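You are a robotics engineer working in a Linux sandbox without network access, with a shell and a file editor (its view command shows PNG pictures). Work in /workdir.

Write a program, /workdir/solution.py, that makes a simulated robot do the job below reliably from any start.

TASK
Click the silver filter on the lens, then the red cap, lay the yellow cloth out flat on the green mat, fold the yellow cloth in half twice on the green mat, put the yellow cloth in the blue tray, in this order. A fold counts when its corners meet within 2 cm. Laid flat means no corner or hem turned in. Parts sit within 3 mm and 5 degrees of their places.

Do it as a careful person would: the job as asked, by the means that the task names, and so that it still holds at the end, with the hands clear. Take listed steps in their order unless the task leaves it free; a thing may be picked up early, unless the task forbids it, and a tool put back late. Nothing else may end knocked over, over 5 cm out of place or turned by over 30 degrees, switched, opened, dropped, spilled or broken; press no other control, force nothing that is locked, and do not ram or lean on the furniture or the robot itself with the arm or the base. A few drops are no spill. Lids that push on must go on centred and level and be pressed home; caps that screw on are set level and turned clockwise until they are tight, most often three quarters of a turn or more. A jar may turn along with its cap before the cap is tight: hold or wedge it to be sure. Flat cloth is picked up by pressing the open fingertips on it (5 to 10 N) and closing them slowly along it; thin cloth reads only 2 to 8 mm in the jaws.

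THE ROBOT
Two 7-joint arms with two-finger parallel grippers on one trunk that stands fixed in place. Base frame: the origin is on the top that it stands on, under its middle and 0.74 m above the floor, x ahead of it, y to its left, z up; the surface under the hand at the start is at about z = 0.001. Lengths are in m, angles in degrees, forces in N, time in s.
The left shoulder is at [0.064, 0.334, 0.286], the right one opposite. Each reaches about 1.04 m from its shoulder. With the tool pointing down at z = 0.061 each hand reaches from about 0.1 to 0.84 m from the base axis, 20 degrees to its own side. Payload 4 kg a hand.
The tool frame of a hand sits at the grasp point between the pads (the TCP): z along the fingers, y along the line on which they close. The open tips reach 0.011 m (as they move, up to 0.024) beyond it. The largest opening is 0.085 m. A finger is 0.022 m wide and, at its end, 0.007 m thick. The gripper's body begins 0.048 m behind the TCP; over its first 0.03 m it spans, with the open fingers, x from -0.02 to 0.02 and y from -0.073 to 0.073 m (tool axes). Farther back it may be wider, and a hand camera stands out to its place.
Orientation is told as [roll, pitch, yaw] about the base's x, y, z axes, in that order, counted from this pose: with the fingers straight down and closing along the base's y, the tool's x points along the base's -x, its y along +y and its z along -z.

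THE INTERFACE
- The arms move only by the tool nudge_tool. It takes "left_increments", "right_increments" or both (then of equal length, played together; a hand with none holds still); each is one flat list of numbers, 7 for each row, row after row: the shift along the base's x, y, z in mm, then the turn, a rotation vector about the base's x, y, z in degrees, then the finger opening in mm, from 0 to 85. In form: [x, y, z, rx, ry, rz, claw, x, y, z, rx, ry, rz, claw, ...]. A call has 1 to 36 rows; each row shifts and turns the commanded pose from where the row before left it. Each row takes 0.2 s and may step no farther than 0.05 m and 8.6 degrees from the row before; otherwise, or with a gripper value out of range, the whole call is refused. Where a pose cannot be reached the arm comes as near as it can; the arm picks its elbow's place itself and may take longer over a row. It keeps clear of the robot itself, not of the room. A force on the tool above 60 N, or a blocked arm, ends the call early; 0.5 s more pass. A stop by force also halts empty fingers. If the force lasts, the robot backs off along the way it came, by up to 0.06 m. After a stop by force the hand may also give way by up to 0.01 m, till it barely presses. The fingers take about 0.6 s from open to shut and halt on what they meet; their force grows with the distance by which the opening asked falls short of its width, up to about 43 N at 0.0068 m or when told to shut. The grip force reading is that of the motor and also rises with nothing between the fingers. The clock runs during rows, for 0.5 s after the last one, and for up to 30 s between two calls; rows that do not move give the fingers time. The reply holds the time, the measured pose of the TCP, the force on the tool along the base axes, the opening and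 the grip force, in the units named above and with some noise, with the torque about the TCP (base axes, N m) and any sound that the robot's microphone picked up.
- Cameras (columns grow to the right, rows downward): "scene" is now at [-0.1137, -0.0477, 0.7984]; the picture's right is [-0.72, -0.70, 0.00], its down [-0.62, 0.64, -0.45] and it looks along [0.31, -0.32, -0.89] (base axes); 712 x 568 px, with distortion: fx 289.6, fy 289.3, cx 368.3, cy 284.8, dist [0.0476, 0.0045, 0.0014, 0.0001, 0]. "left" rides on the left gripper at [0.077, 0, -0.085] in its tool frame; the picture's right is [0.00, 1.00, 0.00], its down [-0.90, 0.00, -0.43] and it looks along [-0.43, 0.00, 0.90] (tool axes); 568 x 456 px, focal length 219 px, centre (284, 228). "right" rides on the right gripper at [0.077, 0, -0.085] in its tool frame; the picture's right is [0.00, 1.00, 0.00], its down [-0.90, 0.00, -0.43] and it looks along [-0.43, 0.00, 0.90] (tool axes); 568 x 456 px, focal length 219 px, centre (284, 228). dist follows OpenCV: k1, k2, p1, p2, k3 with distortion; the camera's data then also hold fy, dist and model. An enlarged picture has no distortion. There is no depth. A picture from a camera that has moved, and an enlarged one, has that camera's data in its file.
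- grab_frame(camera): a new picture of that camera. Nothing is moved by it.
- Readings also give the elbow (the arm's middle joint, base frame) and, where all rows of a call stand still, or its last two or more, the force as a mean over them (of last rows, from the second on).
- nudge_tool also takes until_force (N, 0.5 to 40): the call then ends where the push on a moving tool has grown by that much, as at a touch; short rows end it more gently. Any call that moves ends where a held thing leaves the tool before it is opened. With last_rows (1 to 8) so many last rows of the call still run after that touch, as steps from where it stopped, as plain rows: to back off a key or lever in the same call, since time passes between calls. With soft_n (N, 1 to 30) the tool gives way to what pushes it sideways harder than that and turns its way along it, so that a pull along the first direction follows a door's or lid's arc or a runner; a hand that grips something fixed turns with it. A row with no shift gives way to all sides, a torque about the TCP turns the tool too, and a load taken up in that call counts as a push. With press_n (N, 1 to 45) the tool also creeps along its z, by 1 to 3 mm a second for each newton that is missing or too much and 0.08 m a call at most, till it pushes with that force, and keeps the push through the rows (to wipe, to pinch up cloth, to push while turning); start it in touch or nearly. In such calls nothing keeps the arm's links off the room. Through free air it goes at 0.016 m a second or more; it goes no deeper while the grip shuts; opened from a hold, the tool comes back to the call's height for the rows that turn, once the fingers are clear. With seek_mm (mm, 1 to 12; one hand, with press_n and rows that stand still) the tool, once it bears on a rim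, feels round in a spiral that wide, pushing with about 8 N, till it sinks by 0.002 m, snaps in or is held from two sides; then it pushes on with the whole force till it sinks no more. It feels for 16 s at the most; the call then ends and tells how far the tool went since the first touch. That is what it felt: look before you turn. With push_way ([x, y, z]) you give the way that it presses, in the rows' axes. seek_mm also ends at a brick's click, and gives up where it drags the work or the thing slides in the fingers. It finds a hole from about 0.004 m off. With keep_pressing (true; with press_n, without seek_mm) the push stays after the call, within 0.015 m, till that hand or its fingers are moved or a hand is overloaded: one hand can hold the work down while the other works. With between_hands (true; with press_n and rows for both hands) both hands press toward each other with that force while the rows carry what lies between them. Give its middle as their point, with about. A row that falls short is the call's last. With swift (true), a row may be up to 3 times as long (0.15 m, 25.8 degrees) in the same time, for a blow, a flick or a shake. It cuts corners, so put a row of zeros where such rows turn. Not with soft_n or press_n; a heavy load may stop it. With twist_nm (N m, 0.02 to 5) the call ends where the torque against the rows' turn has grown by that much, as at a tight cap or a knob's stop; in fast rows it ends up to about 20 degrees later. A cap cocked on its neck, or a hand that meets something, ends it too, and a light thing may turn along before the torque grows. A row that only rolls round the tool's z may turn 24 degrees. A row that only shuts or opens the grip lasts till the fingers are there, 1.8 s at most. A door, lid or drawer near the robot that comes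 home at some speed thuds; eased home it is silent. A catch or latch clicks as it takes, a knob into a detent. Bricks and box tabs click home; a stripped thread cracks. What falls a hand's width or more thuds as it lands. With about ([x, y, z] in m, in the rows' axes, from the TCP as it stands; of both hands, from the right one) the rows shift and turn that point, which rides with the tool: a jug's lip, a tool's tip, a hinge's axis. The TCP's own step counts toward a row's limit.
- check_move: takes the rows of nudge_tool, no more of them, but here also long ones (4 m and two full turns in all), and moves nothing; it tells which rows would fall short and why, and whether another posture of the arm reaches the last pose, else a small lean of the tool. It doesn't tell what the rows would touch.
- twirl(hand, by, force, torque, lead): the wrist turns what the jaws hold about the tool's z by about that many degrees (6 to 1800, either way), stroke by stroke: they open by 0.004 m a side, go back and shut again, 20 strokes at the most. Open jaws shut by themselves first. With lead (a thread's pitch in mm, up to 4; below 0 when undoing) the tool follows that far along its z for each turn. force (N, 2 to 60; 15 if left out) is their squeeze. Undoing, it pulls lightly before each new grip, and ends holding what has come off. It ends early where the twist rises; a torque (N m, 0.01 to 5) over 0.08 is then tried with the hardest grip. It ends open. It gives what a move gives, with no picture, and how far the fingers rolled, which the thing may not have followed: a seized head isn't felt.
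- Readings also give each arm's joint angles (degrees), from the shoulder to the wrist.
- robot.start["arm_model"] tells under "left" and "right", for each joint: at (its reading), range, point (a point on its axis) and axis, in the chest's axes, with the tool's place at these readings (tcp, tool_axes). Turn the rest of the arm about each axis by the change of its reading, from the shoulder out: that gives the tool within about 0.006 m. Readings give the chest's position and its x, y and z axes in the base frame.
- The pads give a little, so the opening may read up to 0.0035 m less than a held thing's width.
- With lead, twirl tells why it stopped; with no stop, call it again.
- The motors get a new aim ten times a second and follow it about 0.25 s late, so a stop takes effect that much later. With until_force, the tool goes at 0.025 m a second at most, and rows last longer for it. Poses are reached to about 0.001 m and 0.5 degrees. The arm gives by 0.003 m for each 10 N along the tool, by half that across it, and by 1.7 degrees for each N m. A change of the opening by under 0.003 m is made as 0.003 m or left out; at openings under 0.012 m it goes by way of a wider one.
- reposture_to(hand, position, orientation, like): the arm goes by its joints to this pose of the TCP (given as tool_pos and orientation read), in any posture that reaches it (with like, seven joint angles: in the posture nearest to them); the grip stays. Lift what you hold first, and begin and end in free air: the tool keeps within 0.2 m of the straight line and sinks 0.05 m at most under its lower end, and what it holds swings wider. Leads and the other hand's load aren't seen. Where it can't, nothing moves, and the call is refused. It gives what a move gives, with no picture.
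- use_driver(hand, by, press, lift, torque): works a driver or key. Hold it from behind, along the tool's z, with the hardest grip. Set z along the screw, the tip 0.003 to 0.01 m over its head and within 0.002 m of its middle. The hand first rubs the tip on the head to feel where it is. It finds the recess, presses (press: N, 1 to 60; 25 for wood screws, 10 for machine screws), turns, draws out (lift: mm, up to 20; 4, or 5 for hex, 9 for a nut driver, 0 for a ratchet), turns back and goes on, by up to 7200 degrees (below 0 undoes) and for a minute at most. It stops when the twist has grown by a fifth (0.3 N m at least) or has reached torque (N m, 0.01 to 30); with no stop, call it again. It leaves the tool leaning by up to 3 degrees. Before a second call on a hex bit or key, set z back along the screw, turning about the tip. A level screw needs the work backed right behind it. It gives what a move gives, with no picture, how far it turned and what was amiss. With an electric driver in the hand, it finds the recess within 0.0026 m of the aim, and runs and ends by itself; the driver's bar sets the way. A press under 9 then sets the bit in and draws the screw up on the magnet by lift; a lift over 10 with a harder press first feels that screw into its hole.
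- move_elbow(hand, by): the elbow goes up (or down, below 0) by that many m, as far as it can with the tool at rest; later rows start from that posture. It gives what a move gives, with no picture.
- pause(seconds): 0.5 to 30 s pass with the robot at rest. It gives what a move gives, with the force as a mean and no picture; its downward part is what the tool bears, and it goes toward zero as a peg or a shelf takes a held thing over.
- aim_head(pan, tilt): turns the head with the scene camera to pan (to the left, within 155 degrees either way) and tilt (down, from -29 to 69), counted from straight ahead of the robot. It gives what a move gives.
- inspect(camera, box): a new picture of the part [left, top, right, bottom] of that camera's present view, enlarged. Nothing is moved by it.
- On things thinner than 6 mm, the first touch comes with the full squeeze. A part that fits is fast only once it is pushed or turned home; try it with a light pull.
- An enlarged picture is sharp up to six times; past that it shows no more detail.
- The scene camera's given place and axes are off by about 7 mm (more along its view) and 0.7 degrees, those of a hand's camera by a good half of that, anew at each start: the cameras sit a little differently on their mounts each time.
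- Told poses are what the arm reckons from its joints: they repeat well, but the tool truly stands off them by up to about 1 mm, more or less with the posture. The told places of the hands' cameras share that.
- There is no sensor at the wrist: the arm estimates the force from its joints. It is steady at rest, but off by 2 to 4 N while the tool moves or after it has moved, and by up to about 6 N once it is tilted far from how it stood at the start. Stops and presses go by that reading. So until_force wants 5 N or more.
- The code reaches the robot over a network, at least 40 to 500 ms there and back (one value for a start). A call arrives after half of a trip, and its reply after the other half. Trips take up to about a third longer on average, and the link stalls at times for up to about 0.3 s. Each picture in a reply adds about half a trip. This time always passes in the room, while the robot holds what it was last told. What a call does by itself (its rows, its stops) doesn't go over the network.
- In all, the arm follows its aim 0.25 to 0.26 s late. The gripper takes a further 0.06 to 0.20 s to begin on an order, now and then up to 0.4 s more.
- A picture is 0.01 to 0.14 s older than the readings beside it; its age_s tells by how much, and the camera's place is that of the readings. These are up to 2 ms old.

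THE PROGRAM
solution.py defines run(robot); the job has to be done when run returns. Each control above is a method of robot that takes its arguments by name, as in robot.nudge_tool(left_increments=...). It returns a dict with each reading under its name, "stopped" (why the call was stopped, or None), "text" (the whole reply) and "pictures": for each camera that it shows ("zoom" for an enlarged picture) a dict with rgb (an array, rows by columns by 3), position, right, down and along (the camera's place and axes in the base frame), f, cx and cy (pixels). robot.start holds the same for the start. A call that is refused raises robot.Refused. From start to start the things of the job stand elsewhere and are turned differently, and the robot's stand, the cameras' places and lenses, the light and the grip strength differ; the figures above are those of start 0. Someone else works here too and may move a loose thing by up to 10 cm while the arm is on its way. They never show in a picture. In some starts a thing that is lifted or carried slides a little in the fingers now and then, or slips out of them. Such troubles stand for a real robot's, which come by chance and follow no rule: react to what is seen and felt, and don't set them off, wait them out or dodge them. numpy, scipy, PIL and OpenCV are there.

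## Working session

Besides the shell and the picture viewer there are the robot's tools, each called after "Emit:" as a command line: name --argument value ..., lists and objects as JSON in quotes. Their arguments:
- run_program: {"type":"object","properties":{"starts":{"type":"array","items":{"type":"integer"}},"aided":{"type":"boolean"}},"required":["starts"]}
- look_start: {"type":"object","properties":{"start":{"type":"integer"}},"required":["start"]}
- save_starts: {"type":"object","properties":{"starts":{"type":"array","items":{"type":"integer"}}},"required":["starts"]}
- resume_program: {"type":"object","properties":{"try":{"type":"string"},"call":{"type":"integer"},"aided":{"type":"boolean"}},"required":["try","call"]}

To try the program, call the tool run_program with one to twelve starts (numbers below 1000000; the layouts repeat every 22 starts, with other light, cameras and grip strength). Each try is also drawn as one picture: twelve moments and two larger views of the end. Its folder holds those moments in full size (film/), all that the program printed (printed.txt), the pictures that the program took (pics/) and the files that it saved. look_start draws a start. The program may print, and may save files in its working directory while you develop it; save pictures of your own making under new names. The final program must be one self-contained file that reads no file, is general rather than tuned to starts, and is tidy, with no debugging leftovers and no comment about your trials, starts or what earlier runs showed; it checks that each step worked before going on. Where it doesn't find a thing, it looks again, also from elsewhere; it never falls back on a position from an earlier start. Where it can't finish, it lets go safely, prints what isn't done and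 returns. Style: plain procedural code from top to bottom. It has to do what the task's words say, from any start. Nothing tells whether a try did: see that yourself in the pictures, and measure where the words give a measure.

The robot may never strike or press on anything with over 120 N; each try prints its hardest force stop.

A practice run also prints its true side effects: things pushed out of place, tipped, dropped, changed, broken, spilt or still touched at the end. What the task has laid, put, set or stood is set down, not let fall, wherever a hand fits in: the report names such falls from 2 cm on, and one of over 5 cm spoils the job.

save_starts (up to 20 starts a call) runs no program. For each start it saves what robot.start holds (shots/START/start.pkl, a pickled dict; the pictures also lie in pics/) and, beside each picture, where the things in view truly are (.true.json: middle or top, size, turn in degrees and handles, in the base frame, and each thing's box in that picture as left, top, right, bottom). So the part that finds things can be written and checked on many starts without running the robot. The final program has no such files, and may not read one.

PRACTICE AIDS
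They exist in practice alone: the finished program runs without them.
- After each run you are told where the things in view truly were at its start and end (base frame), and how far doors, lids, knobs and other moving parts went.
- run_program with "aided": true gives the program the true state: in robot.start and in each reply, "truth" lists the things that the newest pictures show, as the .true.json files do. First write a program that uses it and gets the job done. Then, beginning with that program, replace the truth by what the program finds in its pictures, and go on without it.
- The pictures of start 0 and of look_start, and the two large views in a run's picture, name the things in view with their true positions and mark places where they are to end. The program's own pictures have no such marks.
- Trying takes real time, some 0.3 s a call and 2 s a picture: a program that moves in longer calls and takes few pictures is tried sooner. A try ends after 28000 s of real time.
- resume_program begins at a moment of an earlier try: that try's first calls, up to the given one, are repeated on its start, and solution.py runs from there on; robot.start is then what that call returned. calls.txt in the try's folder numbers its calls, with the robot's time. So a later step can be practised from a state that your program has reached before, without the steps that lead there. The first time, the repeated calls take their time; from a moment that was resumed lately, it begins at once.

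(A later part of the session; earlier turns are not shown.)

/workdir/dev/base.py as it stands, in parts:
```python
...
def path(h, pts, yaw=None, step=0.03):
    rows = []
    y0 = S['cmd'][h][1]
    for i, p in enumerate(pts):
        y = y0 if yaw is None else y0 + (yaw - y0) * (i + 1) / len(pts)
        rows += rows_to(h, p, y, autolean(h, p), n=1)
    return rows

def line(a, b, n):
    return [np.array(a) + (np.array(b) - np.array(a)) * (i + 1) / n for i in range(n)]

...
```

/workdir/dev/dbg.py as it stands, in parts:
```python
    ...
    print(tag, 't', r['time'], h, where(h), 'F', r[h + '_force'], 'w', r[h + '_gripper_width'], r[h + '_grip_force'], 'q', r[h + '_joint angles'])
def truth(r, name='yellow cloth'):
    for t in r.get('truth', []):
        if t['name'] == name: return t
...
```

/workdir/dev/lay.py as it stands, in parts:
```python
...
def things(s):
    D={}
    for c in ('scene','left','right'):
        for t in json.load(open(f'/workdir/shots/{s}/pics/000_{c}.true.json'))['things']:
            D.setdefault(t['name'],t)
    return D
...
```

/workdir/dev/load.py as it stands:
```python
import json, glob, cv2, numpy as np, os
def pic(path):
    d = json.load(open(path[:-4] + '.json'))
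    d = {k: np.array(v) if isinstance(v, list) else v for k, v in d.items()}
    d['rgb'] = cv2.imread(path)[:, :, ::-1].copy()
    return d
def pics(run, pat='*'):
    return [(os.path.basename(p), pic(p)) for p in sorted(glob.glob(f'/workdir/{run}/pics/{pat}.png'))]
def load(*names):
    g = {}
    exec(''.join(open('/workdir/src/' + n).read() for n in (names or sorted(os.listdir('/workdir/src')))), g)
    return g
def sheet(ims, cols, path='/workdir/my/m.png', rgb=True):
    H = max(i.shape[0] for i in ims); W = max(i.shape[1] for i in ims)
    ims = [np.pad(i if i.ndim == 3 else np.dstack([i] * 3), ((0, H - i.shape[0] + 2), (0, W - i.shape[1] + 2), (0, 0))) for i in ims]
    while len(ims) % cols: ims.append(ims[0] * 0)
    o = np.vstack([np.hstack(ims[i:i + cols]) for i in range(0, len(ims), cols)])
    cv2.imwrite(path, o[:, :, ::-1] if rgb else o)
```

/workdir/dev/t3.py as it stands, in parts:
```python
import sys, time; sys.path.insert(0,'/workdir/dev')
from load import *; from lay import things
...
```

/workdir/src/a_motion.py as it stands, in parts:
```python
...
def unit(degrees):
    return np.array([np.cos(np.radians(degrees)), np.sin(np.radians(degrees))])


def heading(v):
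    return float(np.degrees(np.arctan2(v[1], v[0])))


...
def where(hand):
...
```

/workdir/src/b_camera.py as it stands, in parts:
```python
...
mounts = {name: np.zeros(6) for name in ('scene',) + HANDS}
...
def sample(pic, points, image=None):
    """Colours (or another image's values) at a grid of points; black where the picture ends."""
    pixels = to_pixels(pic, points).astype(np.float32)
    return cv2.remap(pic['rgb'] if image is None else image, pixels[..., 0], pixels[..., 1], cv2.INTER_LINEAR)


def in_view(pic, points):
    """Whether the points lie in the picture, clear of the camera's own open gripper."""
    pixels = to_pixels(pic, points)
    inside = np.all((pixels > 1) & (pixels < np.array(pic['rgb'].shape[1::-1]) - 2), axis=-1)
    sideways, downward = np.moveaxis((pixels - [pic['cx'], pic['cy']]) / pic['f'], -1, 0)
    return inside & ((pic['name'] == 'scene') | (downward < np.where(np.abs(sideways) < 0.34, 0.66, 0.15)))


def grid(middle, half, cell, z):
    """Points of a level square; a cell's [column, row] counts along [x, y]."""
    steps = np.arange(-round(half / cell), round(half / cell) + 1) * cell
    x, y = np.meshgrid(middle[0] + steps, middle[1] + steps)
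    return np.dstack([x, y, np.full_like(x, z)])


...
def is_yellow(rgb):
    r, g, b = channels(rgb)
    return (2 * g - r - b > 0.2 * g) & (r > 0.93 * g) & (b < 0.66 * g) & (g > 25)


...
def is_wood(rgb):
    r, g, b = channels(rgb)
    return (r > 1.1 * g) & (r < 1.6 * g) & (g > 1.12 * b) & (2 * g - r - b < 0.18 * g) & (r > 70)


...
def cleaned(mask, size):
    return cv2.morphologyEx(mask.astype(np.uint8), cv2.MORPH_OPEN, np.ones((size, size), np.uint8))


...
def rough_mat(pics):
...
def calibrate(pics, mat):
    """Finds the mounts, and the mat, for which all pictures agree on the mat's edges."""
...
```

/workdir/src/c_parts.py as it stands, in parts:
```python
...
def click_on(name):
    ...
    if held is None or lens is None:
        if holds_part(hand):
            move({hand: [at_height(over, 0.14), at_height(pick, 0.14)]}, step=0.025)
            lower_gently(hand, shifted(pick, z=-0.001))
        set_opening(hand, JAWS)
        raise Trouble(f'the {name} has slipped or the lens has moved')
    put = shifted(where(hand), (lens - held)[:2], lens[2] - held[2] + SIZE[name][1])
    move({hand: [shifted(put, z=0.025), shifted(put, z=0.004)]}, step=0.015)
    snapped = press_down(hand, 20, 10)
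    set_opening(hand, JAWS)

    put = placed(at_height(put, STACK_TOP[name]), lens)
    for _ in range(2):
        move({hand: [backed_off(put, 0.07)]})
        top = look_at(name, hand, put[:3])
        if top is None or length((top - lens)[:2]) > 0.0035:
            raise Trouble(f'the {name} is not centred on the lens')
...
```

```bash
cd /workdir && sed -i 's/snapped = press_down(hand, 20, 10)/snapped = press_down(hand, 24, 10)/' src/c_parts.py && sed -n '/^def lean_for/,$p' dev/base.py | tail -n +9; for e in e4 e5 e16 e17 e18 e22; do echo "#### $e"; cat dev/$e.py; done
```

```text
def W(h, tip, yaw=None, lean=None):
    return np.array([*tip, S['cmd'][h][1] if yaw is None else yaw, *(lean_for(h, tip) if lean is None else lean)], float)

def move(ways, step=0.04, turn=8.0, grip=None, **kw):
    rows = {h: [] for h in ways}
    for k in range(len(next(iter(ways.values())))):
        n = 1
        for h in ways:
            p0, y0, l0 = S['cmd'][h]; w = ways[h][k]
            far = max(np.linalg.norm(tcp(w[:3], w[3], w[4:]) - p0), 1e-9)
            n = max(n, int(np.ceil(far / step)), int(np.ceil(np.hypot(w[3] - y0, 1.2 * np.linalg.norm(w[4:] - l0)) / turn)))
        for h in ways:
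            w = ways[h][k]
            rows[h] += trows(h, w[:3], w[3], w[4:], n=n, grip=grip)
    return play(**rows, **kw)

def carry(pts, step=0.016, yaws=(None, None), extra=None):
    pr, pl = tip_of('right'), tip_of('left')
    m = (pr + pl) / 2
    P = poly(m, pts, 0.06)
    return move({'right': [W('right', p + pr - m, yaws[0]) for p in P], 'left': [W('left', p + pl - m, yaws[1]) for p in P]}, step)

def check(ways):
    save = (dict(S['cmd']), dict(S['grip']))
    rows = {h: [] for h in ways}
    for k in range(len(next(iter(ways.values())))):
        n = max(max(1, int(np.ceil(abs(ways[h][k][3] - S['cmd'][h][1]) / 60))) for h in ways)
        for h in ways:
            w = ways[h][k]
            rows[h] += trows(h, w[:3], w[3], w[4:], n=n, grip=34)
    S['cmd'], S['grip'] = save
    t = S['robot'].check_move(**{h + '_increments': [float(v) for r in rows[h] for v in r] for h in rows})['text']
    return 'OK' if 'fall short' not in t else t.replace('hand would fall short', '').replace('the arm would meet', '').replace('\n', ' | ')[:150]

def lean_along(h, tip, way, lo=0.27, hi=0.715):
    for a in sorted(np.arange(-55, 55.1, 0.5), key=abs):
        d, r = wrist_dist(h, tip, 0, a * np.array(way))
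        if lo <= d <= hi: return a * np.array(way)
    return lean_for(h, tip)

def fold(A, B, yaws, u, lift_at, lift, targets, m=0.042, d=0.029, side=(0.013, 0.013), pics=True, op=34):
    a = ang(u); v = (B - A) / np.linalg.norm(B - A); U = np.array([*u, 0])
    grab2({'right': (A + (d - op / 2000) * u + side[0] * v, yaws[0], a), 'left': (B + (d - op / 2000) * u - side[1] * v, yaws[1], a)}, op=op)
    corners()
    pr, pl = tip_of('right'), tip_of('left')
    half = (pl - pr) / 2 * [1, 1, 0]
    def pair(ms, step=0.016):
        ms = poly((tip_of('right') + tip_of('left')) / 2, ms, 0.06)
        r = move({'right': [W('right', p - half) for p in ms], 'left': [W('left', p + half, None, lean_along('left', p + half, [0, -1])) for p in ms]}, step)
        if r['stopped']: raise SystemExit
    pair([[*lift_at, lift]], 0.02)
    if pics: snap('scene', [0.4, -0.37, 0.1], 2.2)
    TA, TB = targets()
    mid = np.array([*(TA + TB) / 2, 0])
    pair([mid - 0.195 * U + [0, 0, 0.12]], 0.02)
    TA, TB = targets()
    v = (TB - TA) / np.linalg.norm(TB - TA)
    mid = np.array([*((TA + TB) / 2 + v * (side[0] - side[1]) / 2), 0])
    half = np.array([*v, 0]) * np.linalg.norm(half)
    pair([mid - (m + 0.1) * U + [0, 0, 0.11], mid - m * U + [0, 0, 0.011]])
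    say('right'); say('left')
    if pics: snap('scene', [0.35, -0.37, 0.0], 2.5)
    T = {h: tip_of(h) for h in BASE}
    rows = {}
    for h in BASE:
        e = T[h] + U * 0.047 + [0, 0, 0.002]
        rows[h] = trows(h, T[h] + U * 0.004, grip=12, n=1) + trows(h, T[h] + U * 0.015 + [0, 0, 0.002], grip=30, n=2) + trows(h, e, n=4) + trows(h, e + [0, 0, 0.06], n=3)
    play(**rows)
    if pics: snap('right', T['right'] + 0.04 * U, 2); snap('left', T['left'] + 0.04 * U, 2)

def sil():
    t = truth(S['robot'].grab_frame(camera='scene'))
    return np.array(t['corners'])[:, :2]

def nearest(P, q):
    return P[np.argmin(np.linalg.norm(P - q, axis=1))]

def grab3(h, P, yaw, inward, op=34, press=10, tilt=6, base=None):
    lean = (planelean(h, [*P, 0.003], yaw) if base is None else np.array(base)) + tilt * unit(inward)
    move({h: [W(h, [*P, 0.09], yaw, lean)]}, grip=op)
    dz = (ext(op) - 24) / 1000
    play(**{h: trows(h, [*P, 0.018 + dz])})
    play(**{h: trows(h, [*P, 0.005 + dz], n=2)})
    S['grip'][h] = 0.0
    play(**{h: close_rows(op, inward)}, press_n=press, push_way=[0, 0, -1])
    say(h, 'pinch')
#### e4
def run(robot):
    init(robot)
    T = truth(robot.start)
    C = np.array(T['own_corners'])
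    grab({'right': (C[0, :2] + 0.045 * unit(-12), 105), 'left': (C[3, :2] + 0.03 * unit(-140), 130)})
    pr, pl = tip_of('right'), tip_of('left')
    d = np.linalg.norm(pr - pl) + 0.02; print('d', d)
    y = -0.37
    ar, al = np.array([0.30, y - d / 2, 0.2]), np.array([0.30, y + d / 2, 0.2])
    play(right=tpath('right', line(pr, ar, 12), 105 + 57), left=tpath('left', line(pl, al, 12), 130 + 74))
    br, bl = np.array([0.45, y - d / 2, 0.37]), np.array([0.45, y + d / 2, 0.37])
    play(right=tpath('right', line(ar, br, 10)), left=tpath('left', line(al, bl, 10)))
    say('left'); say('right')
    snap('scene', [0.45, y, 0.2], 2.5)
    cr, cl = np.array([0.16, y - d / 2, 0.02]), np.array([0.16, y + d / 2, 0.02])
    play(right=tpath('right', line(br, cr, 24), None, planelean('right', cr, 162)), left=tpath('left', line(bl, cl, 24)))
    say('left'); say('right')
    snap('scene', [0.3, y, 0.0], 2.5)
    release(['right', 'left'])
    go('left', [0.3, 0, 0.25])
    overview()
#### e5
def run(robot):
    init(robot)
    C = np.array(truth(robot.grab_frame(camera='right'))['own_corners'])
    grab({'right': (C[1, :2] + 0.042 * unit(137), 137 + 90, 137), 'left': (C[2, :2] + 0.042 * unit(-135), -135 + 270, -135)})
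    pr, pl = tip_of('right'), tip_of('left')
    d = np.linalg.norm(pr - pl) - 0.002; print('d', d)
    y = -0.37
    ar, al = np.array([0.30, y - d / 2, 0.3]), np.array([0.30, y + d / 2, 0.3])
    play(right=tpath('right', line(pr, ar, 14), 225, [0, 10]), left=tpath('left', line(pl, al, 14), 135, [0, -10]))
    br, bl = np.array([0.135, y - d / 2, 0.34]), np.array([0.135, y + d / 2, 0.34])
    play(right=tpath('right', line(ar, br, 10), None, [0, 20]), left=tpath('left', line(al, bl, 10), None, [0, -20]))
    say('left'); say('right')
    snap('scene', [0.2, y, 0.2], 1.7)
    cr, cl = np.array([0.44, y - d / 2, 0.015]), np.array([0.44, y + d / 2, 0.015])
    mr, ml = np.array([0.15, y - d / 2, 0.31]), np.array([0.15, y + d / 2, 0.31])
    play(right=tpath('right', line(br, mr, 3) + line(mr, cr, 24), None, [0, 0]), left=tpath('left', line(bl, ml, 3) + line(ml, cl, 24), None, [0, 0]))
    say('left'); say('right')
    snap('scene', [0.3, y, 0.0], 2.5)
    release({'right': 135, 'left': -135})
    go('left', [0.3, 0, 0.25])
    overview(c=(0.3, -0.37))
#### e16
def run(robot):
    init(robot)
    C = corners()
    u = -(C[1] + C[2] - C[0] - C[3]); u /= np.linalg.norm(u); a = ang(u) % 360
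    fold(C[1], C[2], (a - 90, a - 90), u, [0.47, (C[1, 1] + C[2, 1]) / 2], 0.235, lambda: corners()[[0, 3]])
    gaps([(1, 0), (2, 3)])
    C = corners(); Q = sil(); print(Q)
    KL, KR = (C[2] + C[3]) / 2, (C[0] + C[1]) / 2
    FL, FR = nearest(Q, KL + [0.175, 0]), nearest(Q, KR + [0.175, 0])
    u = KR + FR - KL - FL; u /= np.linalg.norm(u); a = ang(u) % 360
    def targets():
        C = corners(); K = (C[0] + C[1]) / 2
        return K, K + FL - KL
    fold(KL, FL, (a - 90, a - 270), u, (KL + FL) / 2 + [0.005, 0], 0.245, targets, side=(0.013, 0.01))
    go('left', [0.4, -0.1, 0.25])
    overview(c=(0.33, -0.33))
    gaps([(1, 0), (2, 3), (3, 0), (2, 1)])
#### e17
def fold2(A, B, yaws, yaws_end, u, lift_at, lift, targets, m=0.042, d=0.029, side=(0.013, 0.013), op=34):
    a = ang(u); v = (B - A) / np.linalg.norm(B - A); U = np.array([*u, 0])
    PA, PB = A + (d - op / 2000) * u + side[0] * v, B + (d - op / 2000) * u - side[1] * v
    move({'right': [W('right', [0.3, -0.45, 0.14], 200), W('right', [*PA, 0.12], yaws[0])], 'left': [W('left', [0.45, -0.1, 0.14], 120), W('left', [*(PB + [0, 0.12]), 0.12], yaws[1])]})
    say('right'); say('left')
    grab2({'right': (PA, yaws[0], a), 'left': (PB, yaws[1], a)}, op=op)
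    corners()
    snap('right', [*A, 0], 2); snap('left', [*B, 0], 2)
    pr, pl = tip_of('right'), tip_of('left')
    half = (pl - pr) / 2 * [1, 1, 0]
    def pair(ms, step=0.016, yw=(None, None)):
        ms = poly((tip_of('right') + tip_of('left')) / 2, ms, 0.06)
        y0 = S['cmd']['right'][1]; y1 = y0 if yw[0] is None else yw[0]
        r = move({'right': [W('right', p - half, y0 + (y1 - y0) * (i + 1) / len(ms), [0, 0]) for i, p in enumerate(ms)], 'left': [W('left', p + half, None, lean_along('left', p + half, [0, -1])) for p in ms]}, step)
        say('right'); say('left')
        if r['stopped']: raise SystemExit
    pair([[*lift_at, lift]], 0.02)
    snap('scene', [0.4, -0.3, 0.1], 2.2)
    TA, TB = targets()
    mid = np.array([*(TA + TB) / 2, 0])
    pair([mid - 0.17 * U + [0, 0, 0.14]], 0.02)
    TA, TB = targets()
    v = (TB - TA) / np.linalg.norm(TB - TA)
    mid = np.array([*((TA + TB) / 2 + v * (side[0] - side[1]) / 2), 0])
    half = np.array([*v, 0]) * np.linalg.norm(half)
    pair([mid - (m + 0.1) * U + [0, 0, 0.115], mid - m * U + [0, 0, 0.016]], yw=yaws_end)
    snap('scene', [0.35, -0.3, 0.0], 2.5)
    corners()
    T = {h: tip_of(h) for h in BASE}
    rows = {}
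    for h in BASE:
        e = T[h] + U * 0.047 + [0, 0, 0.0]
        le = lean_along('left', e, [0, -1]) if h == 'left' else None
        rows[h] = trows(h, T[h] + U * 0.004, grip=12, n=1) + trows(h, T[h] + U * 0.015 + [0, 0, 0.002], grip=30, n=2) + trows(h, e, None, le, n=4) + trows(h, e + [0, 0, 0.06], n=3)
    play(**rows)
    say('right'); say('left')
    snap('right', T['right'] + 0.04 * U, 2); snap('left', T['left'] + 0.04 * U, 2)

def run(robot):
    init(robot)
    C = corners(); Q = sil(); print(Q)
    KL, KR = (C[2] + C[3]) / 2, (C[0] + C[1]) / 2
    FL, FR = nearest(Q, KL + [0.175, 0]), nearest(Q, KR + [0.175, 0])
    u = KR + FR - KL - FL; u /= np.linalg.norm(u); a = ang(u) % 360
    def targets():
        C = corners(); K = (C[0] + C[1]) / 2
        return K, K + FL - KL
    fold2(KL, FL, (a + 90, a - 90), (345, None), u, (KL + FL) / 2 + [0.005, 0.01], 0.245, targets, side=(0.013, 0.01))
    go('left', [0.4, -0.1, 0.25])
    overview(c=(0.33, -0.33))
    gaps([(1, 0), (2, 3), (3, 0), (2, 1)])
#### e18
def run(robot):
    init(robot)
    S['grip'] = {h: 0.0 for h in BASE}
    C = corners()
    U = np.array([0, -1.0, 0])
    T = {h: tip_of(h) for h in BASE}
    rows = {}
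    for h in BASE:
        e = (T[h] + U * 0.055) * [1, 1, 0] + [0, 0, ZS]
        le = lean_along('left', e, [0, -1]) if h == 'left' else None
        rows[h] = trows(h, T[h] + U * 0.004, grip=12, n=1) + trows(h, T[h] + U * 0.012, grip=24, n=2) + trows(h, e, None, le, n=5) + trows(h, e + [0, 0, 0.06], n=3)
    play(**rows)
    snap('right', T['right'] + 0.04 * U, 2); snap('left', T['left'] + 0.04 * U, 2)
    gaps([(1, 0), (2, 3), (3, 0), (2, 1)])
ZS = 0.011
#### e22
def run(robot):
    init(robot)
    C = corners()
    K = C.mean(0)
    go('left', [0.4, -0.1, 0.2]); go('left', [0.4, 0.2, 0.3])
    op = 44
    P = K + [0.02, 0.036 - op / 2000]
    move({'right': [W('right', [0.33, -0.45, 0.14], 250), W('right', [*P, 0.12], YAW)]})
    grab3('right', P, YAW, 90, op=op, press=12, tilt=5, base=[0, 0])
    snap('scene', [*P, 0], 6); snap('right', [*P, 0], 2)
    t = tip_of('right')
    T = np.array([0.14, -0.83]); E = T + t[:2] - K - [0.088, 0.092]
    move({'right': [W('right', [t[0], t[1] - 0.03, 0.03]), W('right', [t[0] + 0.005, t[1] - 0.15, 0.045], YAW + 40), W('right', [*(E + [0.22, 0.25]), 0.055], YAW + 25)]}, 0.02)
    snap('scene', [0.3, -0.55, 0.0], 3)
    move({'right': [W('right', [*(E + [0.16, 0.17]), 0.055], YAW + 5), W('right', [*(E + [0.05, 0.05]), 0.05], YAW - 3)]}, 0.02)
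    snap('right', [*T, 0], 1.3)
    move({'right': [W('right', [*E, 0.012])]}, 0.012)
    snap('right', [*T, 0], 1.3)
    say('right')
    release2({'right': 90}, op=op)
    go('right', [0.14, -0.78, 0.3], 90, [0, -20], grip=85)
    snap('right', [*T, 0], 2)
    gaps([(1, 0), (2, 3), (3, 0), (2, 1)])
YAW = 180
```

```bash
cd /workdir && cat > src/d_cloth_vision.py <<'EOF'


# ---------------------------------------------------------------- seeing the cloth

SIDE = 0.35
CELL = 0.001


def top_view(pics, middle, half, z):
    """A map of the level z, each cell from the picture that looks down on it most steeply."""
    points = grid(middle, half, CELL, z)
    slants = [np.where(in_view(pic, points), np.linalg.norm(points[..., :2] - pic['position'][:2], axis=2), np.inf)
              for pic in pics]
    views = np.array([sample(pic, points) for pic in pics])
    view = np.take_along_axis(views, np.argmin(slants, axis=0)[None, ..., None], axis=0)[0]
    return points, view * np.isfinite(np.min(slants, axis=0))[..., None]


def cloth_outline(pics, middle, z=0.004):
    """Points along the edge of the cloth, a millimetre apart and anticlockwise, or None."""
    points, view = top_view(pics, middle, 0.45, z)
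    mask = cv2.morphologyEx(cleaned(is_yellow(view), 3), cv2.MORPH_CLOSE, np.ones((5, 5), np.uint8))
    contours = cv2.findContours(mask, cv2.RETR_EXTERNAL, cv2.CHAIN_APPROX_NONE)[0]
    contour = max(contours, key=cv2.contourArea, default=None)
    if contour is None or cv2.contourArea(contour) * CELL ** 2 < 0.008:
        return None
    edge = points[contour[::-1, 0, 1], contour[::-1, 0, 0], :2]
    run = np.concatenate([[0], np.cumsum(np.linalg.norm(np.diff(edge, axis=0), axis=1))])
    return np.column_stack([np.interp(np.arange(0, run[-1], 0.001), run, values) for values in edge.T])


def area_of(outline):
    return cv2.contourArea(np.float32(outline))


def tips_of(outline):
    """The outline's pointed places, each with the way into the cloth and its angle."""
    ahead, behind = (np.roll(outline, shift, axis=0) - outline for shift in (-30, 30))
    angles = (np.degrees(np.arctan2(behind[:, 1], behind[:, 0]) - np.arctan2(ahead[:, 1], ahead[:, 0]))) % 360
    sharpest = np.min([np.roll(angles, shift) for shift in range(-20, 21)], axis=0)
    return [(outline[i], unit(heading(ahead[i]) + angles[i] / 2), angles[i])
            for i in np.nonzero((angles == sharpest) & (angles < 140))[0]]
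EOF
cat > dev/t5.py <<'EOF'
import sys, time; sys.path.insert(0,'/workdir/dev')
from load import *; from lay import things
g=load(); globals().update(g)
np.set_printoptions(precision=4, suppress=True)
ims=[]
for s in (0,10,21,4):
    P=[dict(p,name=n[4:-4]) for n,p in pics(f'runs/040_start{s}') if 'zoom' not in n][3:11]
    for m in mounts: mounts[m]=np.zeros(6)
    mat=calibrate(P,rough_mat(P))
    Q=P[:4]; O=cloth_outline(Q,mat[:2]); pts,v=top_view(Q,mat[:2],0.3,0.004); v=v.astype(np.uint8).copy()
    px=lambda p: tuple(np.int32((np.array(p[:2])-pts[0,0,:2])/CELL+0.5))
    for p in O: v[px(p)[::-1]]=(255,0,255)
    for p,d,a in tips_of(O): cv2.line(v,px(p),px(p+0.03*d),(255,0,0),1); cv2.putText(v,'%d'%a,px(p),0,0.5,(255,255,255))
    for k,c in enumerate(things(s)['yellow cloth']['own_corners']): cv2.circle(v,px(c),3,(0,0,255),1)
    T=np.array([t[0] for t in tips_of(O)]); print(s,area_of(O)/SIDE**2); print(np.linalg.norm(T[:,None]-T,axis=2).round(3))
    ims.append(v[30:570,100:560])
sheet(ims,4)
EOF
python3 dev/t5.py
```

```text
0 0.44254713167741
[[0.    0.346 0.417 0.409 0.203 0.101]
 [0.346 0.    0.094 0.135 0.322 0.342]
 [0.417 0.094 0.    0.065 0.349 0.394]
 [0.409 0.135 0.065 0.    0.31  0.37 ]
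 [0.203 0.322 0.349 0.31  0.    0.107]
 [0.101 0.342 0.394 0.37  0.107 0.   ]]
10 0.435551265177669
[[0.    0.338 0.41  0.408 0.203 0.1  ]
 [0.338 0.    0.094 0.141 0.316 0.335]
 [0.41  0.094 0.    0.069 0.344 0.388]
 [0.408 0.141 0.069 0.    0.309 0.369]
 [0.203 0.316 0.344 0.309 0.    0.108]
 [0.1   0.335 0.388 0.369 0.108 0.   ]]
21 0.45501441905172346
[[0.    0.319 0.377 0.415 0.139 0.065]
 [0.319 0.    0.104 0.197 0.325 0.347]
 [0.377 0.104 0.    0.098 0.344 0.39 ]
 [0.415 0.197 0.098 0.    0.348 0.413]
 [0.139 0.325 0.344 0.348 0.    0.09 ]
 [0.065 0.347 0.39  0.413 0.09  0.   ]]
4 0.38008206090851815
[[0.    0.345 0.407 0.406 0.208 0.197 0.142 0.096]
 [0.345 0.    0.085 0.133 0.274 0.317 0.295 0.34 ]
 [0.407 0.085 0.    0.066 0.295 0.34  0.332 0.386]
 [0.406 0.133 0.066 0.    0.263 0.308 0.311 0.37 ]
 [0.208 0.274 0.295 0.263 0.    0.045 0.068 0.13 ]
 [0.197 0.317 0.34  0.308 0.045 0.    0.059 0.107]
 [0.142 0.295 0.332 0.311 0.068 0.059 0.    0.063]
 [0.096 0.34  0.386 0.37  0.13  0.107 0.063 0.   ]]
```

View /workdir/my/m.png

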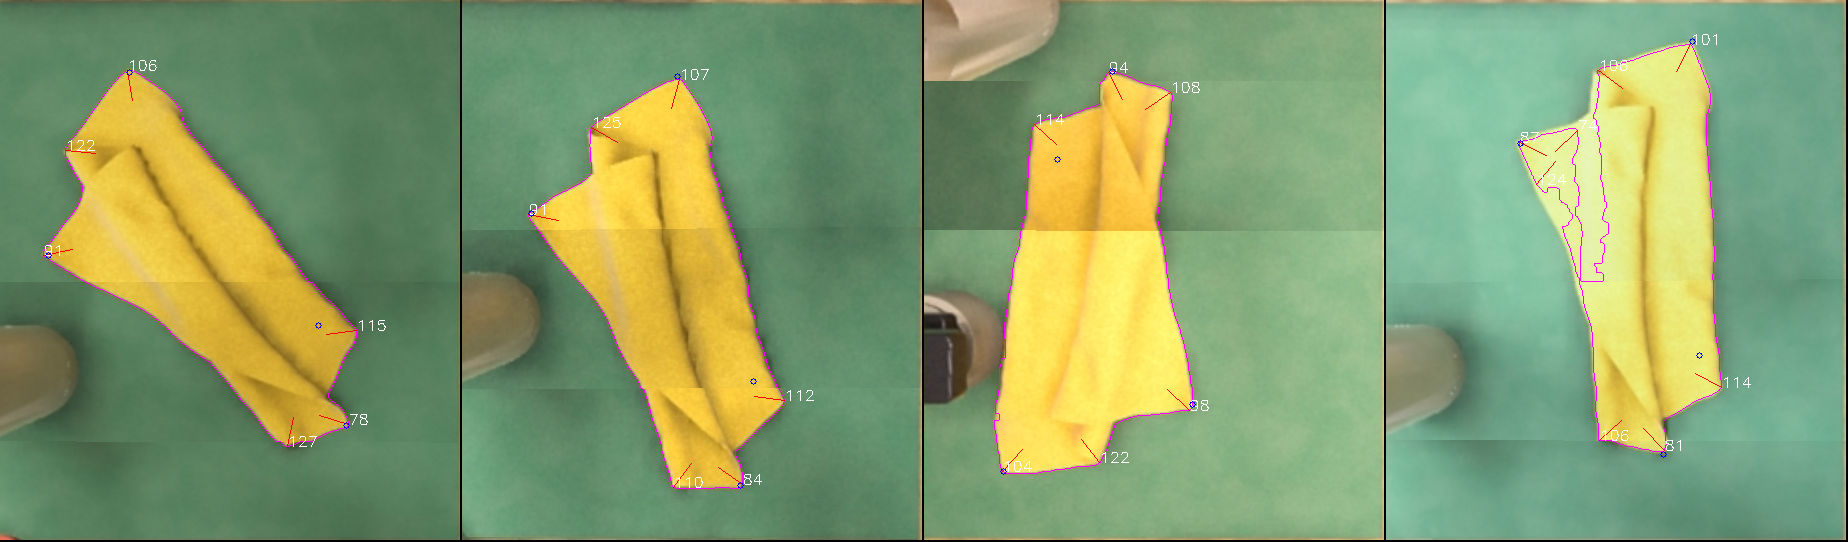

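```bash
cd /workdir && cat > dev/t6.py <<'EOF'
import sys, time; sys.path.insert(0,'/workdir/dev')
from load import *; from lay import things
g=load(); globals().update(g)
np.set_printoptions(precision=2, suppress=True, linewidth=200)
for run,s in (('040',0),('040',10),('040',21),('040',4),('037',37),('037',48)):
  for cam in ('right','left','scene'):
    P=[dict(p,name=n[4:-4]) for n,p in pics(f'runs/{run}_start{s}') if cam in n][:5]
    T=things(s%22); c=np.array(T['yellow cloth']['own_corners'])[:,:2]; m=c.mean(0)
    pts=np.array([[[*(m+0.6*(a*(c[0]-m)+(1-a)*(c[3]-m))*b),0.008] for a in np.linspace(0,1,40)] for b in np.linspace(0,1,20)])
    lens=np.array(T['zoom lens']['centre'][:2])
    out=[]
    v=np.vstack([sample(p,pts)[in_view(p,pts)] for p in P]).astype(float); v=v[(v[:,0]>0.9*v[:,1])&(v[:,1]>100)&(v[:,2]<0.85*v[:,1])]
    w=np.vstack([p['rgb'][is_wood(p['rgb'])&(p['rgb'][...,0]>150)] for p in P]).astype(float)
    f=lambda v:(np.percentile((v[:,1]-v[:,2])/(v[:,0]-v[:,2]+1),[1,50,99]),np.percentile(v[:,2]/v[:,1],[1,50,99]),np.percentile(v[:,1],[50,99]))
    print(s,cam,'cloth',*f(v),'wood',*f(w))
EOF
python3 dev/t6.py
```

```text
0 right cloth [0.66 0.75 0.79] [0.27 0.33 0.49] [189. 217.] wood [0.52 0.57 0.69] [0.59 0.71 0.78] [144. 189.]
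0 left cloth [0.7  0.76 0.81] [0.29 0.37 0.46] [202. 223.] wood [0.5  0.56 0.7 ] [0.6  0.71 0.8 ] [149. 189.]
0 scene cloth [0.59 0.73 0.75] [0.29 0.34 0.85] [197. 206.] wood [0.5  0.62 0.66] [0.61 0.75 0.84] [147. 198.]
10 right cloth [0.69 0.73 0.79] [0.26 0.32 0.53] [179. 218.] wood [0.5  0.56 0.67] [0.61 0.73 0.81] [150. 194.]
10 left cloth [0.67 0.72 0.77] [0.28 0.35 0.49] [146.   199.84] wood [0.47 0.54 0.67] [0.61 0.71 0.83] [138. 169.]
10 scene cloth [0.69 0.72 0.74] [0.28 0.32 0.42] [191.   204.02] wood [0.47 0.58 0.66] [0.62 0.77 0.86] [153. 201.]
21 right cloth [0.63 0.76 0.93] [0.27 0.43 0.53] [217. 246.] wood [0.44 0.49 0.64] [0.57 0.69 0.87] [160. 226.]
21 left cloth [0.71 0.77 0.86] [0.28 0.4  0.48] [196. 223.] wood [0.52 0.56 0.68] [0.61 0.7  0.8 ] [160. 218.]
21 scene cloth [0.66 0.73 0.91] [0.17 0.36 0.53] [204. 244.] wood [0.48 0.59 0.67] [0.63 0.75 0.85] [155. 197.]
4 right cloth [0.74 0.99 1.27] [0.32 0.54 0.76] [233. 249.] wood [0.52 0.57 0.67] [0.65 0.72 0.83] [165. 214.]
4 left cloth [0.68 0.89 1.  ] [0.38 0.55 0.76] [221. 246.] wood [0.46 0.53 0.62] [0.64 0.77 0.87] [162. 213.]
4 scene cloth [0.68 0.83 0.94] [0.38 0.51 0.72] [233. 248.] wood [0.44 0.54 0.61] [0.64 0.81 0.88] [171. 208.]
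37 right cloth [0.69 0.75 0.8 ] [0.27 0.32 0.53] [162. 206.] wood [0.51 0.56 0.68] [0.63 0.69 0.8 ] [142. 196.]
37 left cloth [0.68 0.71 0.77] [0.31 0.37 0.47] [168. 211.] wood [0.48 0.53 0.64] [0.62 0.71 0.83] [139. 183.]
37 scene cloth [0.71 0.73 0.76] [0.28 0.36 0.46] [161.   197.01] wood [0.47 0.6  0.66] [0.64 0.78 0.83] [141. 179.]
48 right cloth [0.64 0.72 0.98] [0.26 0.35 0.58] [201. 253.] wood [0.47 0.53 0.63] [0.61 0.71 0.85] [160. 213.]
48 left cloth [0.67 0.73 0.82] [0.32 0.41 0.58] [190. 231.] wood [0.49 0.55 0.67] [0.63 0.73 0.82] [150. 206.]
48 scene cloth [0.7  0.76 0.79] [0.32 0.39 0.74] [208. 219.] wood [0.49 0.62 0.67] [0.64 0.8  0.84] [152. 193.]
```

```bash
cd /workdir && python3 - <<'EOF'
p='src/b_camera.py'
s=open(p).read()
s=s.replace('''    return (2 * g - r - b > 0.2 * g) & (r > 0.93 * g) & (b < 0.66 * g) & (g > 25)
''','''    glaring = (g > 215) & (r > 0.88 * g) & (g - b > 0.8 * (r - b)) & (b < 0.82 * g)
    return glaring | (2 * g - r - b > 0.2 * g) & (r > 0.93 * g) & (b < 0.66 * g) & (g > 25)
''')
open(p,'w').write(s)
EOF
python3 dev/t5.py | grep -v '\[' ; for r in 008 012 028 030 031; do echo "## $r"; cut -c1-200 runs/${r}_start0/printed.txt | grep -v '^   M' | tail -14; done
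```

```text
0 0.44254713167741
10 0.435551265177669
21 0.45501441905172346
4 0.42487430817393274
## 008
d 0.300910277936006
 t 28.8 left [ 0.4452 -0.2147  0.3908] yaw 203.5 [  9.5 -13.7] F [-0.7, -7.4, -0.3] w 0.0037 13.6 q [68.0, 43.2, 46.0, 35.3, -35.1, 92.4, -66.2]
 t 28.8 right [ 0.4504 -0.5185  0.3947] yaw 162.5 [0.1 0.4] F [-0.3, 4.8, -0.5] w 0.0024 11.4 q [-37.3, 17.5, -16.4, 70.2, 4.5, 93.0, 4.3]
   cloth [[0.436, -0.53, 0.348], [0.471, -0.58, 0.093], [0.428, -0.234, 0.066], [0.454, -0.216, 0.374]] 0.13 top 0.384
 t 35.0 left [ 0.1621 -0.2211  0.0476] yaw 203.6 [ 0.3 -0.6] F [0.3, -8.7, -1.4] w 0.0037 14.3 q [101.5, 54.4, 41.3, 82.6, -39.5, 57.3, -74.5]
 t 35.0 right [ 0.1625 -0.5238  0.0425] yaw 162.6 [-10.6   3.9] F [-0.2, 5.6, 2.6] w 0.0024 12.4 q [-54.9, 29.0, -1.6, 139.3, 18.6, 22.3, 18.0]
   cloth [[0.14, -0.534, 0.003], [0.404, -0.573, 0.003], [0.365, -0.228, 0.004], [0.168, -0.218, 0.03]] 0.67 top 0.055
   ! 37.0 ["stopped in row 5 (right hand): the force on the tool changed by as much as was asked; the commanded pose now lies on the row's line, as far along as the tool got"]
unpinch t 39.9 right [ 0.1629 -0.5235  0.0289] yaw 162.4 [-10.6   3.7] F [-4.2, -1.4, 2.8] w 0.0296 0.0 q [-53.3, 31.7, 0.2, 140.0, 19.8, 18.6, 16.5]
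   cloth [[0.129, -0.539, 0.007], [0.399, -0.574, 0.003], [0.365, -0.228, 0.004], [0.168, -0.218, 0.03]] 0.66 top 0.049
   ! 43.5 ["stopped in row 7 (left hand): the force on the tool changed by as much as was asked; the commanded pose now lies on the row's line, as far along as the tool got"]
unpinch t 45.8 left [ 0.1623 -0.221   0.0277] yaw 203.6 [ 0.2 -0.8] F [-0.7, 0.6, 3.0] w 0.0299 0.1 q [100.9, 55.9, 39.9, 83.3, -40.4, 54.8, -73.7]
   cloth [[0.13, -0.534, 0.007], [0.398, -0.575, 0.003], [0.364, -0.227, 0.004], [0.165, -0.211, 0.016]] 0.65 top 0.047
   cloth [[0.13, -0.534, 0.007], [0.398, -0.575, 0.003], [0.364, -0.227, 0.004], [0.165, -0.211, 0.016]] 0.65 top 0.047
## 012
pinch t 68.9 left [ 0.327  -0.2677  0.0278] yaw 135.2 [0.6 0.1] F [3.7, 2.9, 9.3] w 0.0024 4.9 q [76.2, 63.8, 25.9, 55.2, -24.8, 65.4, -8.4]
   cloth [[0.13, -0.534, 0.007], [0.379, -0.556, 0.003], [0.337, -0.245, 0.004], [0.17, -0.207, 0.015]] 0.62 top 0.047
d 0.27013824267807457
 t 76.1 left [ 0.1356 -0.2266  0.3622] yaw 134.7 [ -0.2 -20. ] F [-1.1, -0.7, -0.2] w 0.0024 4.6 q [97.6, 20.7, 26.4, 75.9, -15.9, 66.6, -25.0]
 t 76.1 right [ 0.1355 -0.5139  0.3617] yaw 225.0 [-0.2 20.4] F [-2.2, -1.0, -0.1] w 0.0024 6.8 q [-77.6, -1.1, -2.0, 101.1, -4.9, 99.8, 120.6]
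   cloth [[0.084, -0.551, 0.037], [0.147, -0.505, 0.31], [0.146, -0.207, 0.326], [0.123, -0.213, 0.031]] 0.17 top 0.359
 t 83.6 left [ 0.4407 -0.2353  0.04  ] yaw 134.6 [ 0.3 -0.1] F [-0.4, 0.3, -0.1] w 0.0024 4.6 q [63.6, 66.8, 23.7, 44.6, -22.8, 71.6, -0.9]
 t 83.6 right [ 0.4395 -0.5052  0.0395] yaw 225.1 [ 0.2 -0.1] F [-3.1, -0.9, 1.8] w 0.0024 7.1 q [-31.8, 38.2, -9.8, 111.5, 11.6, 31.0, 59.2]
   cloth [[0.123, -0.552, 0.01], [0.44, -0.512, 0.003], [0.45, -0.205, 0.007], [0.139, -0.201, 0.004]] 0.95 top 0.026
unpinch t 87.9 right [ 0.4517 -0.5168  0.028 ] yaw 225.1 [ 0.3 -0.1] F [-2.9, -0.6, 1.4] w 0.034 0.1 q [-32.2, 40.8, -9.5, 108.8, 12.1, 31.1, 59.7]
   cloth [[0.133, -0.557, 0.01], [0.474, -0.539, 0.003], [0.451, -0.207, 0.004], [0.137, -0.205, 0.005]] 0.97 top 0.024
unpinch t 93.5 left [ 0.4515 -0.2252  0.0266] yaw 134.4 [ 0.1 -0.6] F [-0.8, -1.8, 4.5] w 0.0343 0.4 q [62.2, 67.0, 22.8, 46.6, -22.8, 69.1, 1.1]
   cloth [[0.135, -0.557, 0.01], [0.476, -0.538, 0.003], [0.478, -0.193, 0.003], [0.137, -0.205, 0.005]] 0.98 top 0.014
   cloth [[0.135, -0.557, 0.01], [0.476, -0.538, 0.003], [0.478, -0.193, 0.003], [0.137, -0.205, 0.005]] 0.98 top 0.014
## 028
 [ 0.466 -0.2  ]]
   ! 130.8 ['stops so far: 1, the hardest at 77 N', 'stopped in row 13 (left hand): the force on the tool passed its limit at 77 N (the readings are from after the stop) (hand on the other arm); the c
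   ! 132.2 ['stops so far: 2, the hardest at 77 N', 'stopped in row 3 (right hand): the force on the tool passed its limit at 73 N (the readings are from after the stop) (hand on the other arm); the c
   ! 133.8 ['stops so far: 2, the hardest at 77 N']
   ! 137.1 ['stops so far: 2, the hardest at 77 N']
pinch t 137.1 right [ 0.3131 -0.251   0.0294] yaw 165.7 [-0.8 13.1] F [-3.8, 1.7, 10.6] w 0.0017 43.0 q [-16.9, 34.9, -24.9, 141.0, 7.1, 6.6, -25.3]
pinch t 137.1 left [ 0.4594 -0.2327  0.028 ] yaw 6.5 [-2.5  0.7] F [1.7, 2.3, 12.7] w 0.0041 42.7 q [52.0, 71.5, -7.1, 34.2, 5.2, 76.6, 117.8]
   cloth [[0.294, -0.562, 0.006], [0.297, -0.559, 0.012], [0.295, -0.226, 0.004], [0.299, -0.215, 0.005]] 0.47 top 0.018
   ! 141.1 ['stops so far: 2, the hardest at 77 N']
   cloth [[0.294, -0.377, 0.006], [0.297, -0.374, 0.012], [0.312, -0.196, 0.234], [0.482, -0.205, 0.118]] 0.27 top 0.25
   cloth [[0.294, -0.377, 0.006], [0.297, -0.374, 0.012], [0.312, -0.196, 0.234], [0.482, -0.202, 0.118]] 0.27 top 0.25
   ! 144.2 ['stops so far: 2, the hardest at 77 N']
   cloth [[0.294, -0.377, 0.006], [0.297, -0.374, 0.012], [0.303, -0.161, 0.109], [0.476, -0.132, 0.004]] 0.34 top 0.132
   ! 147.9 ['stops so far: 3, the hardest at 77 N', 'stopped in row 13 (right hand): the force on the tool passed its limit at 60 N (the readings are from after the stop) (hand on the other arm); the 
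## 030
   cloth [[0.281, -0.373, 0.006], [0.286, -0.372, 0.012], [0.3, -0.204, 0.246], [0.297, -0.205, 0.24]] 0.26 top 0.259
 t 149.3 right [ 0.2931 -0.2007  0.1641] yaw 360.0 [ 0.  -0.1] F [-2.5, -0.8, -0.1] w 0.0041 42.3 q [-26.9, 18.7, -67.8, 128.3, 24.1, 47.0, 123.3]
 t 149.3 left [ 0.4384 -0.1876  0.1644] yaw 180.5 [ 0.1 -0.5] F [-0.4, -0.4, 0.7] w 0.0041 16.3 q [66.5, 54.4, 34.8, 51.7, -28.4, 80.2, -39.9]
   cloth [[0.281, -0.373, 0.006], [0.286, -0.373, 0.012], [0.279, -0.199, 0.144], [0.277, -0.199, 0.138]] 0.29 top 0.157
 t 152.7 right [ 0.2966 -0.33    0.0405] yaw 345.3 [0.2 0.1] F [-1.6, -0.5, 2.4] w 0.0041 42.7 q [-22.6, 30.6, -29.2, 144.0, 59.8, 16.5, 103.6]
 t 152.7 left [ 0.442  -0.3127  0.0399] yaw 180.3 [-0.2 -7.4] F [0.0, -0.8, 2.5] w 0.0041 17.0 q [63.2, 74.6, 29.6, 26.9, -33.8, 76.3, -49.5]
   cloth [[0.281, -0.374, 0.006], [0.287, -0.373, 0.015], [0.284, -0.325, 0.02], [0.281, -0.324, 0.014]] 0.26 top 0.035
   cloth [[0.281, -0.374, 0.006], [0.287, -0.373, 0.014], [0.284, -0.325, 0.02], [0.282, -0.324, 0.014]] 0.26 top 0.035
 t 156.8 right [ 0.2979 -0.3763  0.0999] yaw 345.0 [0.1 0.1] F [-2.1, -1.6, 1.1] w 0.0296 0.1 q [-53.8, 23.9, -53.7, 138.6, 37.4, 32.2, 134.7]
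 t 156.8 left [ 0.4411 -0.3566  0.0995] yaw 180.4 [  0.1 -15.8] F [0.3, -0.9, -0.9] w 0.0299 0.1 q [62.3, 71.6, 26.7, 23.7, -35.3, 74.6, -50.7]
   cloth [[0.281, -0.374, 0.006], [0.286, -0.374, 0.011], [0.283, -0.36, 0.023], [0.282, -0.356, 0.022]] 0.26 top 0.028
   cloth [[0.281, -0.374, 0.006], [0.286, -0.374, 0.011], [0.283, -0.36, 0.023], [0.282, -0.356, 0.022]] 0.26 top 0.028
   cloth [[0.281, -0.374, 0.006], [0.286, -0.374, 0.011], [0.283, -0.36, 0.023], [0.282, -0.356, 0.022]] 0.26 top 0.028
GAPS [[5.0, 0.0, 5.0], [1.0, -4.0, 1.0], [1.0, 18.0, 16.0], [-3.0, 14.0, 12.0]] 0.26 0.028
## 031
   cloth [[0.281, -0.374, 0.006], [0.287, -0.373, 0.015], [0.284, -0.325, 0.02], [0.281, -0.324, 0.014]] 0.26 top 0.035
   cloth [[0.28, -0.374, 0.005], [0.286, -0.374, 0.011], [0.28, -0.37, 0.01], [0.282, -0.37, 0.017]] 0.25 top 0.026
   cloth [[0.28, -0.374, 0.005], [0.286, -0.374, 0.011], [0.28, -0.37, 0.01], [0.282, -0.37, 0.017]] 0.25 top 0.026
GAPS [[6.0, 0.0, 6.0], [-2.0, 0.0, -7.0], [2.0, 4.0, 12.0], [-6.0, 4.0, -1.0]] 0.25 0.026
```

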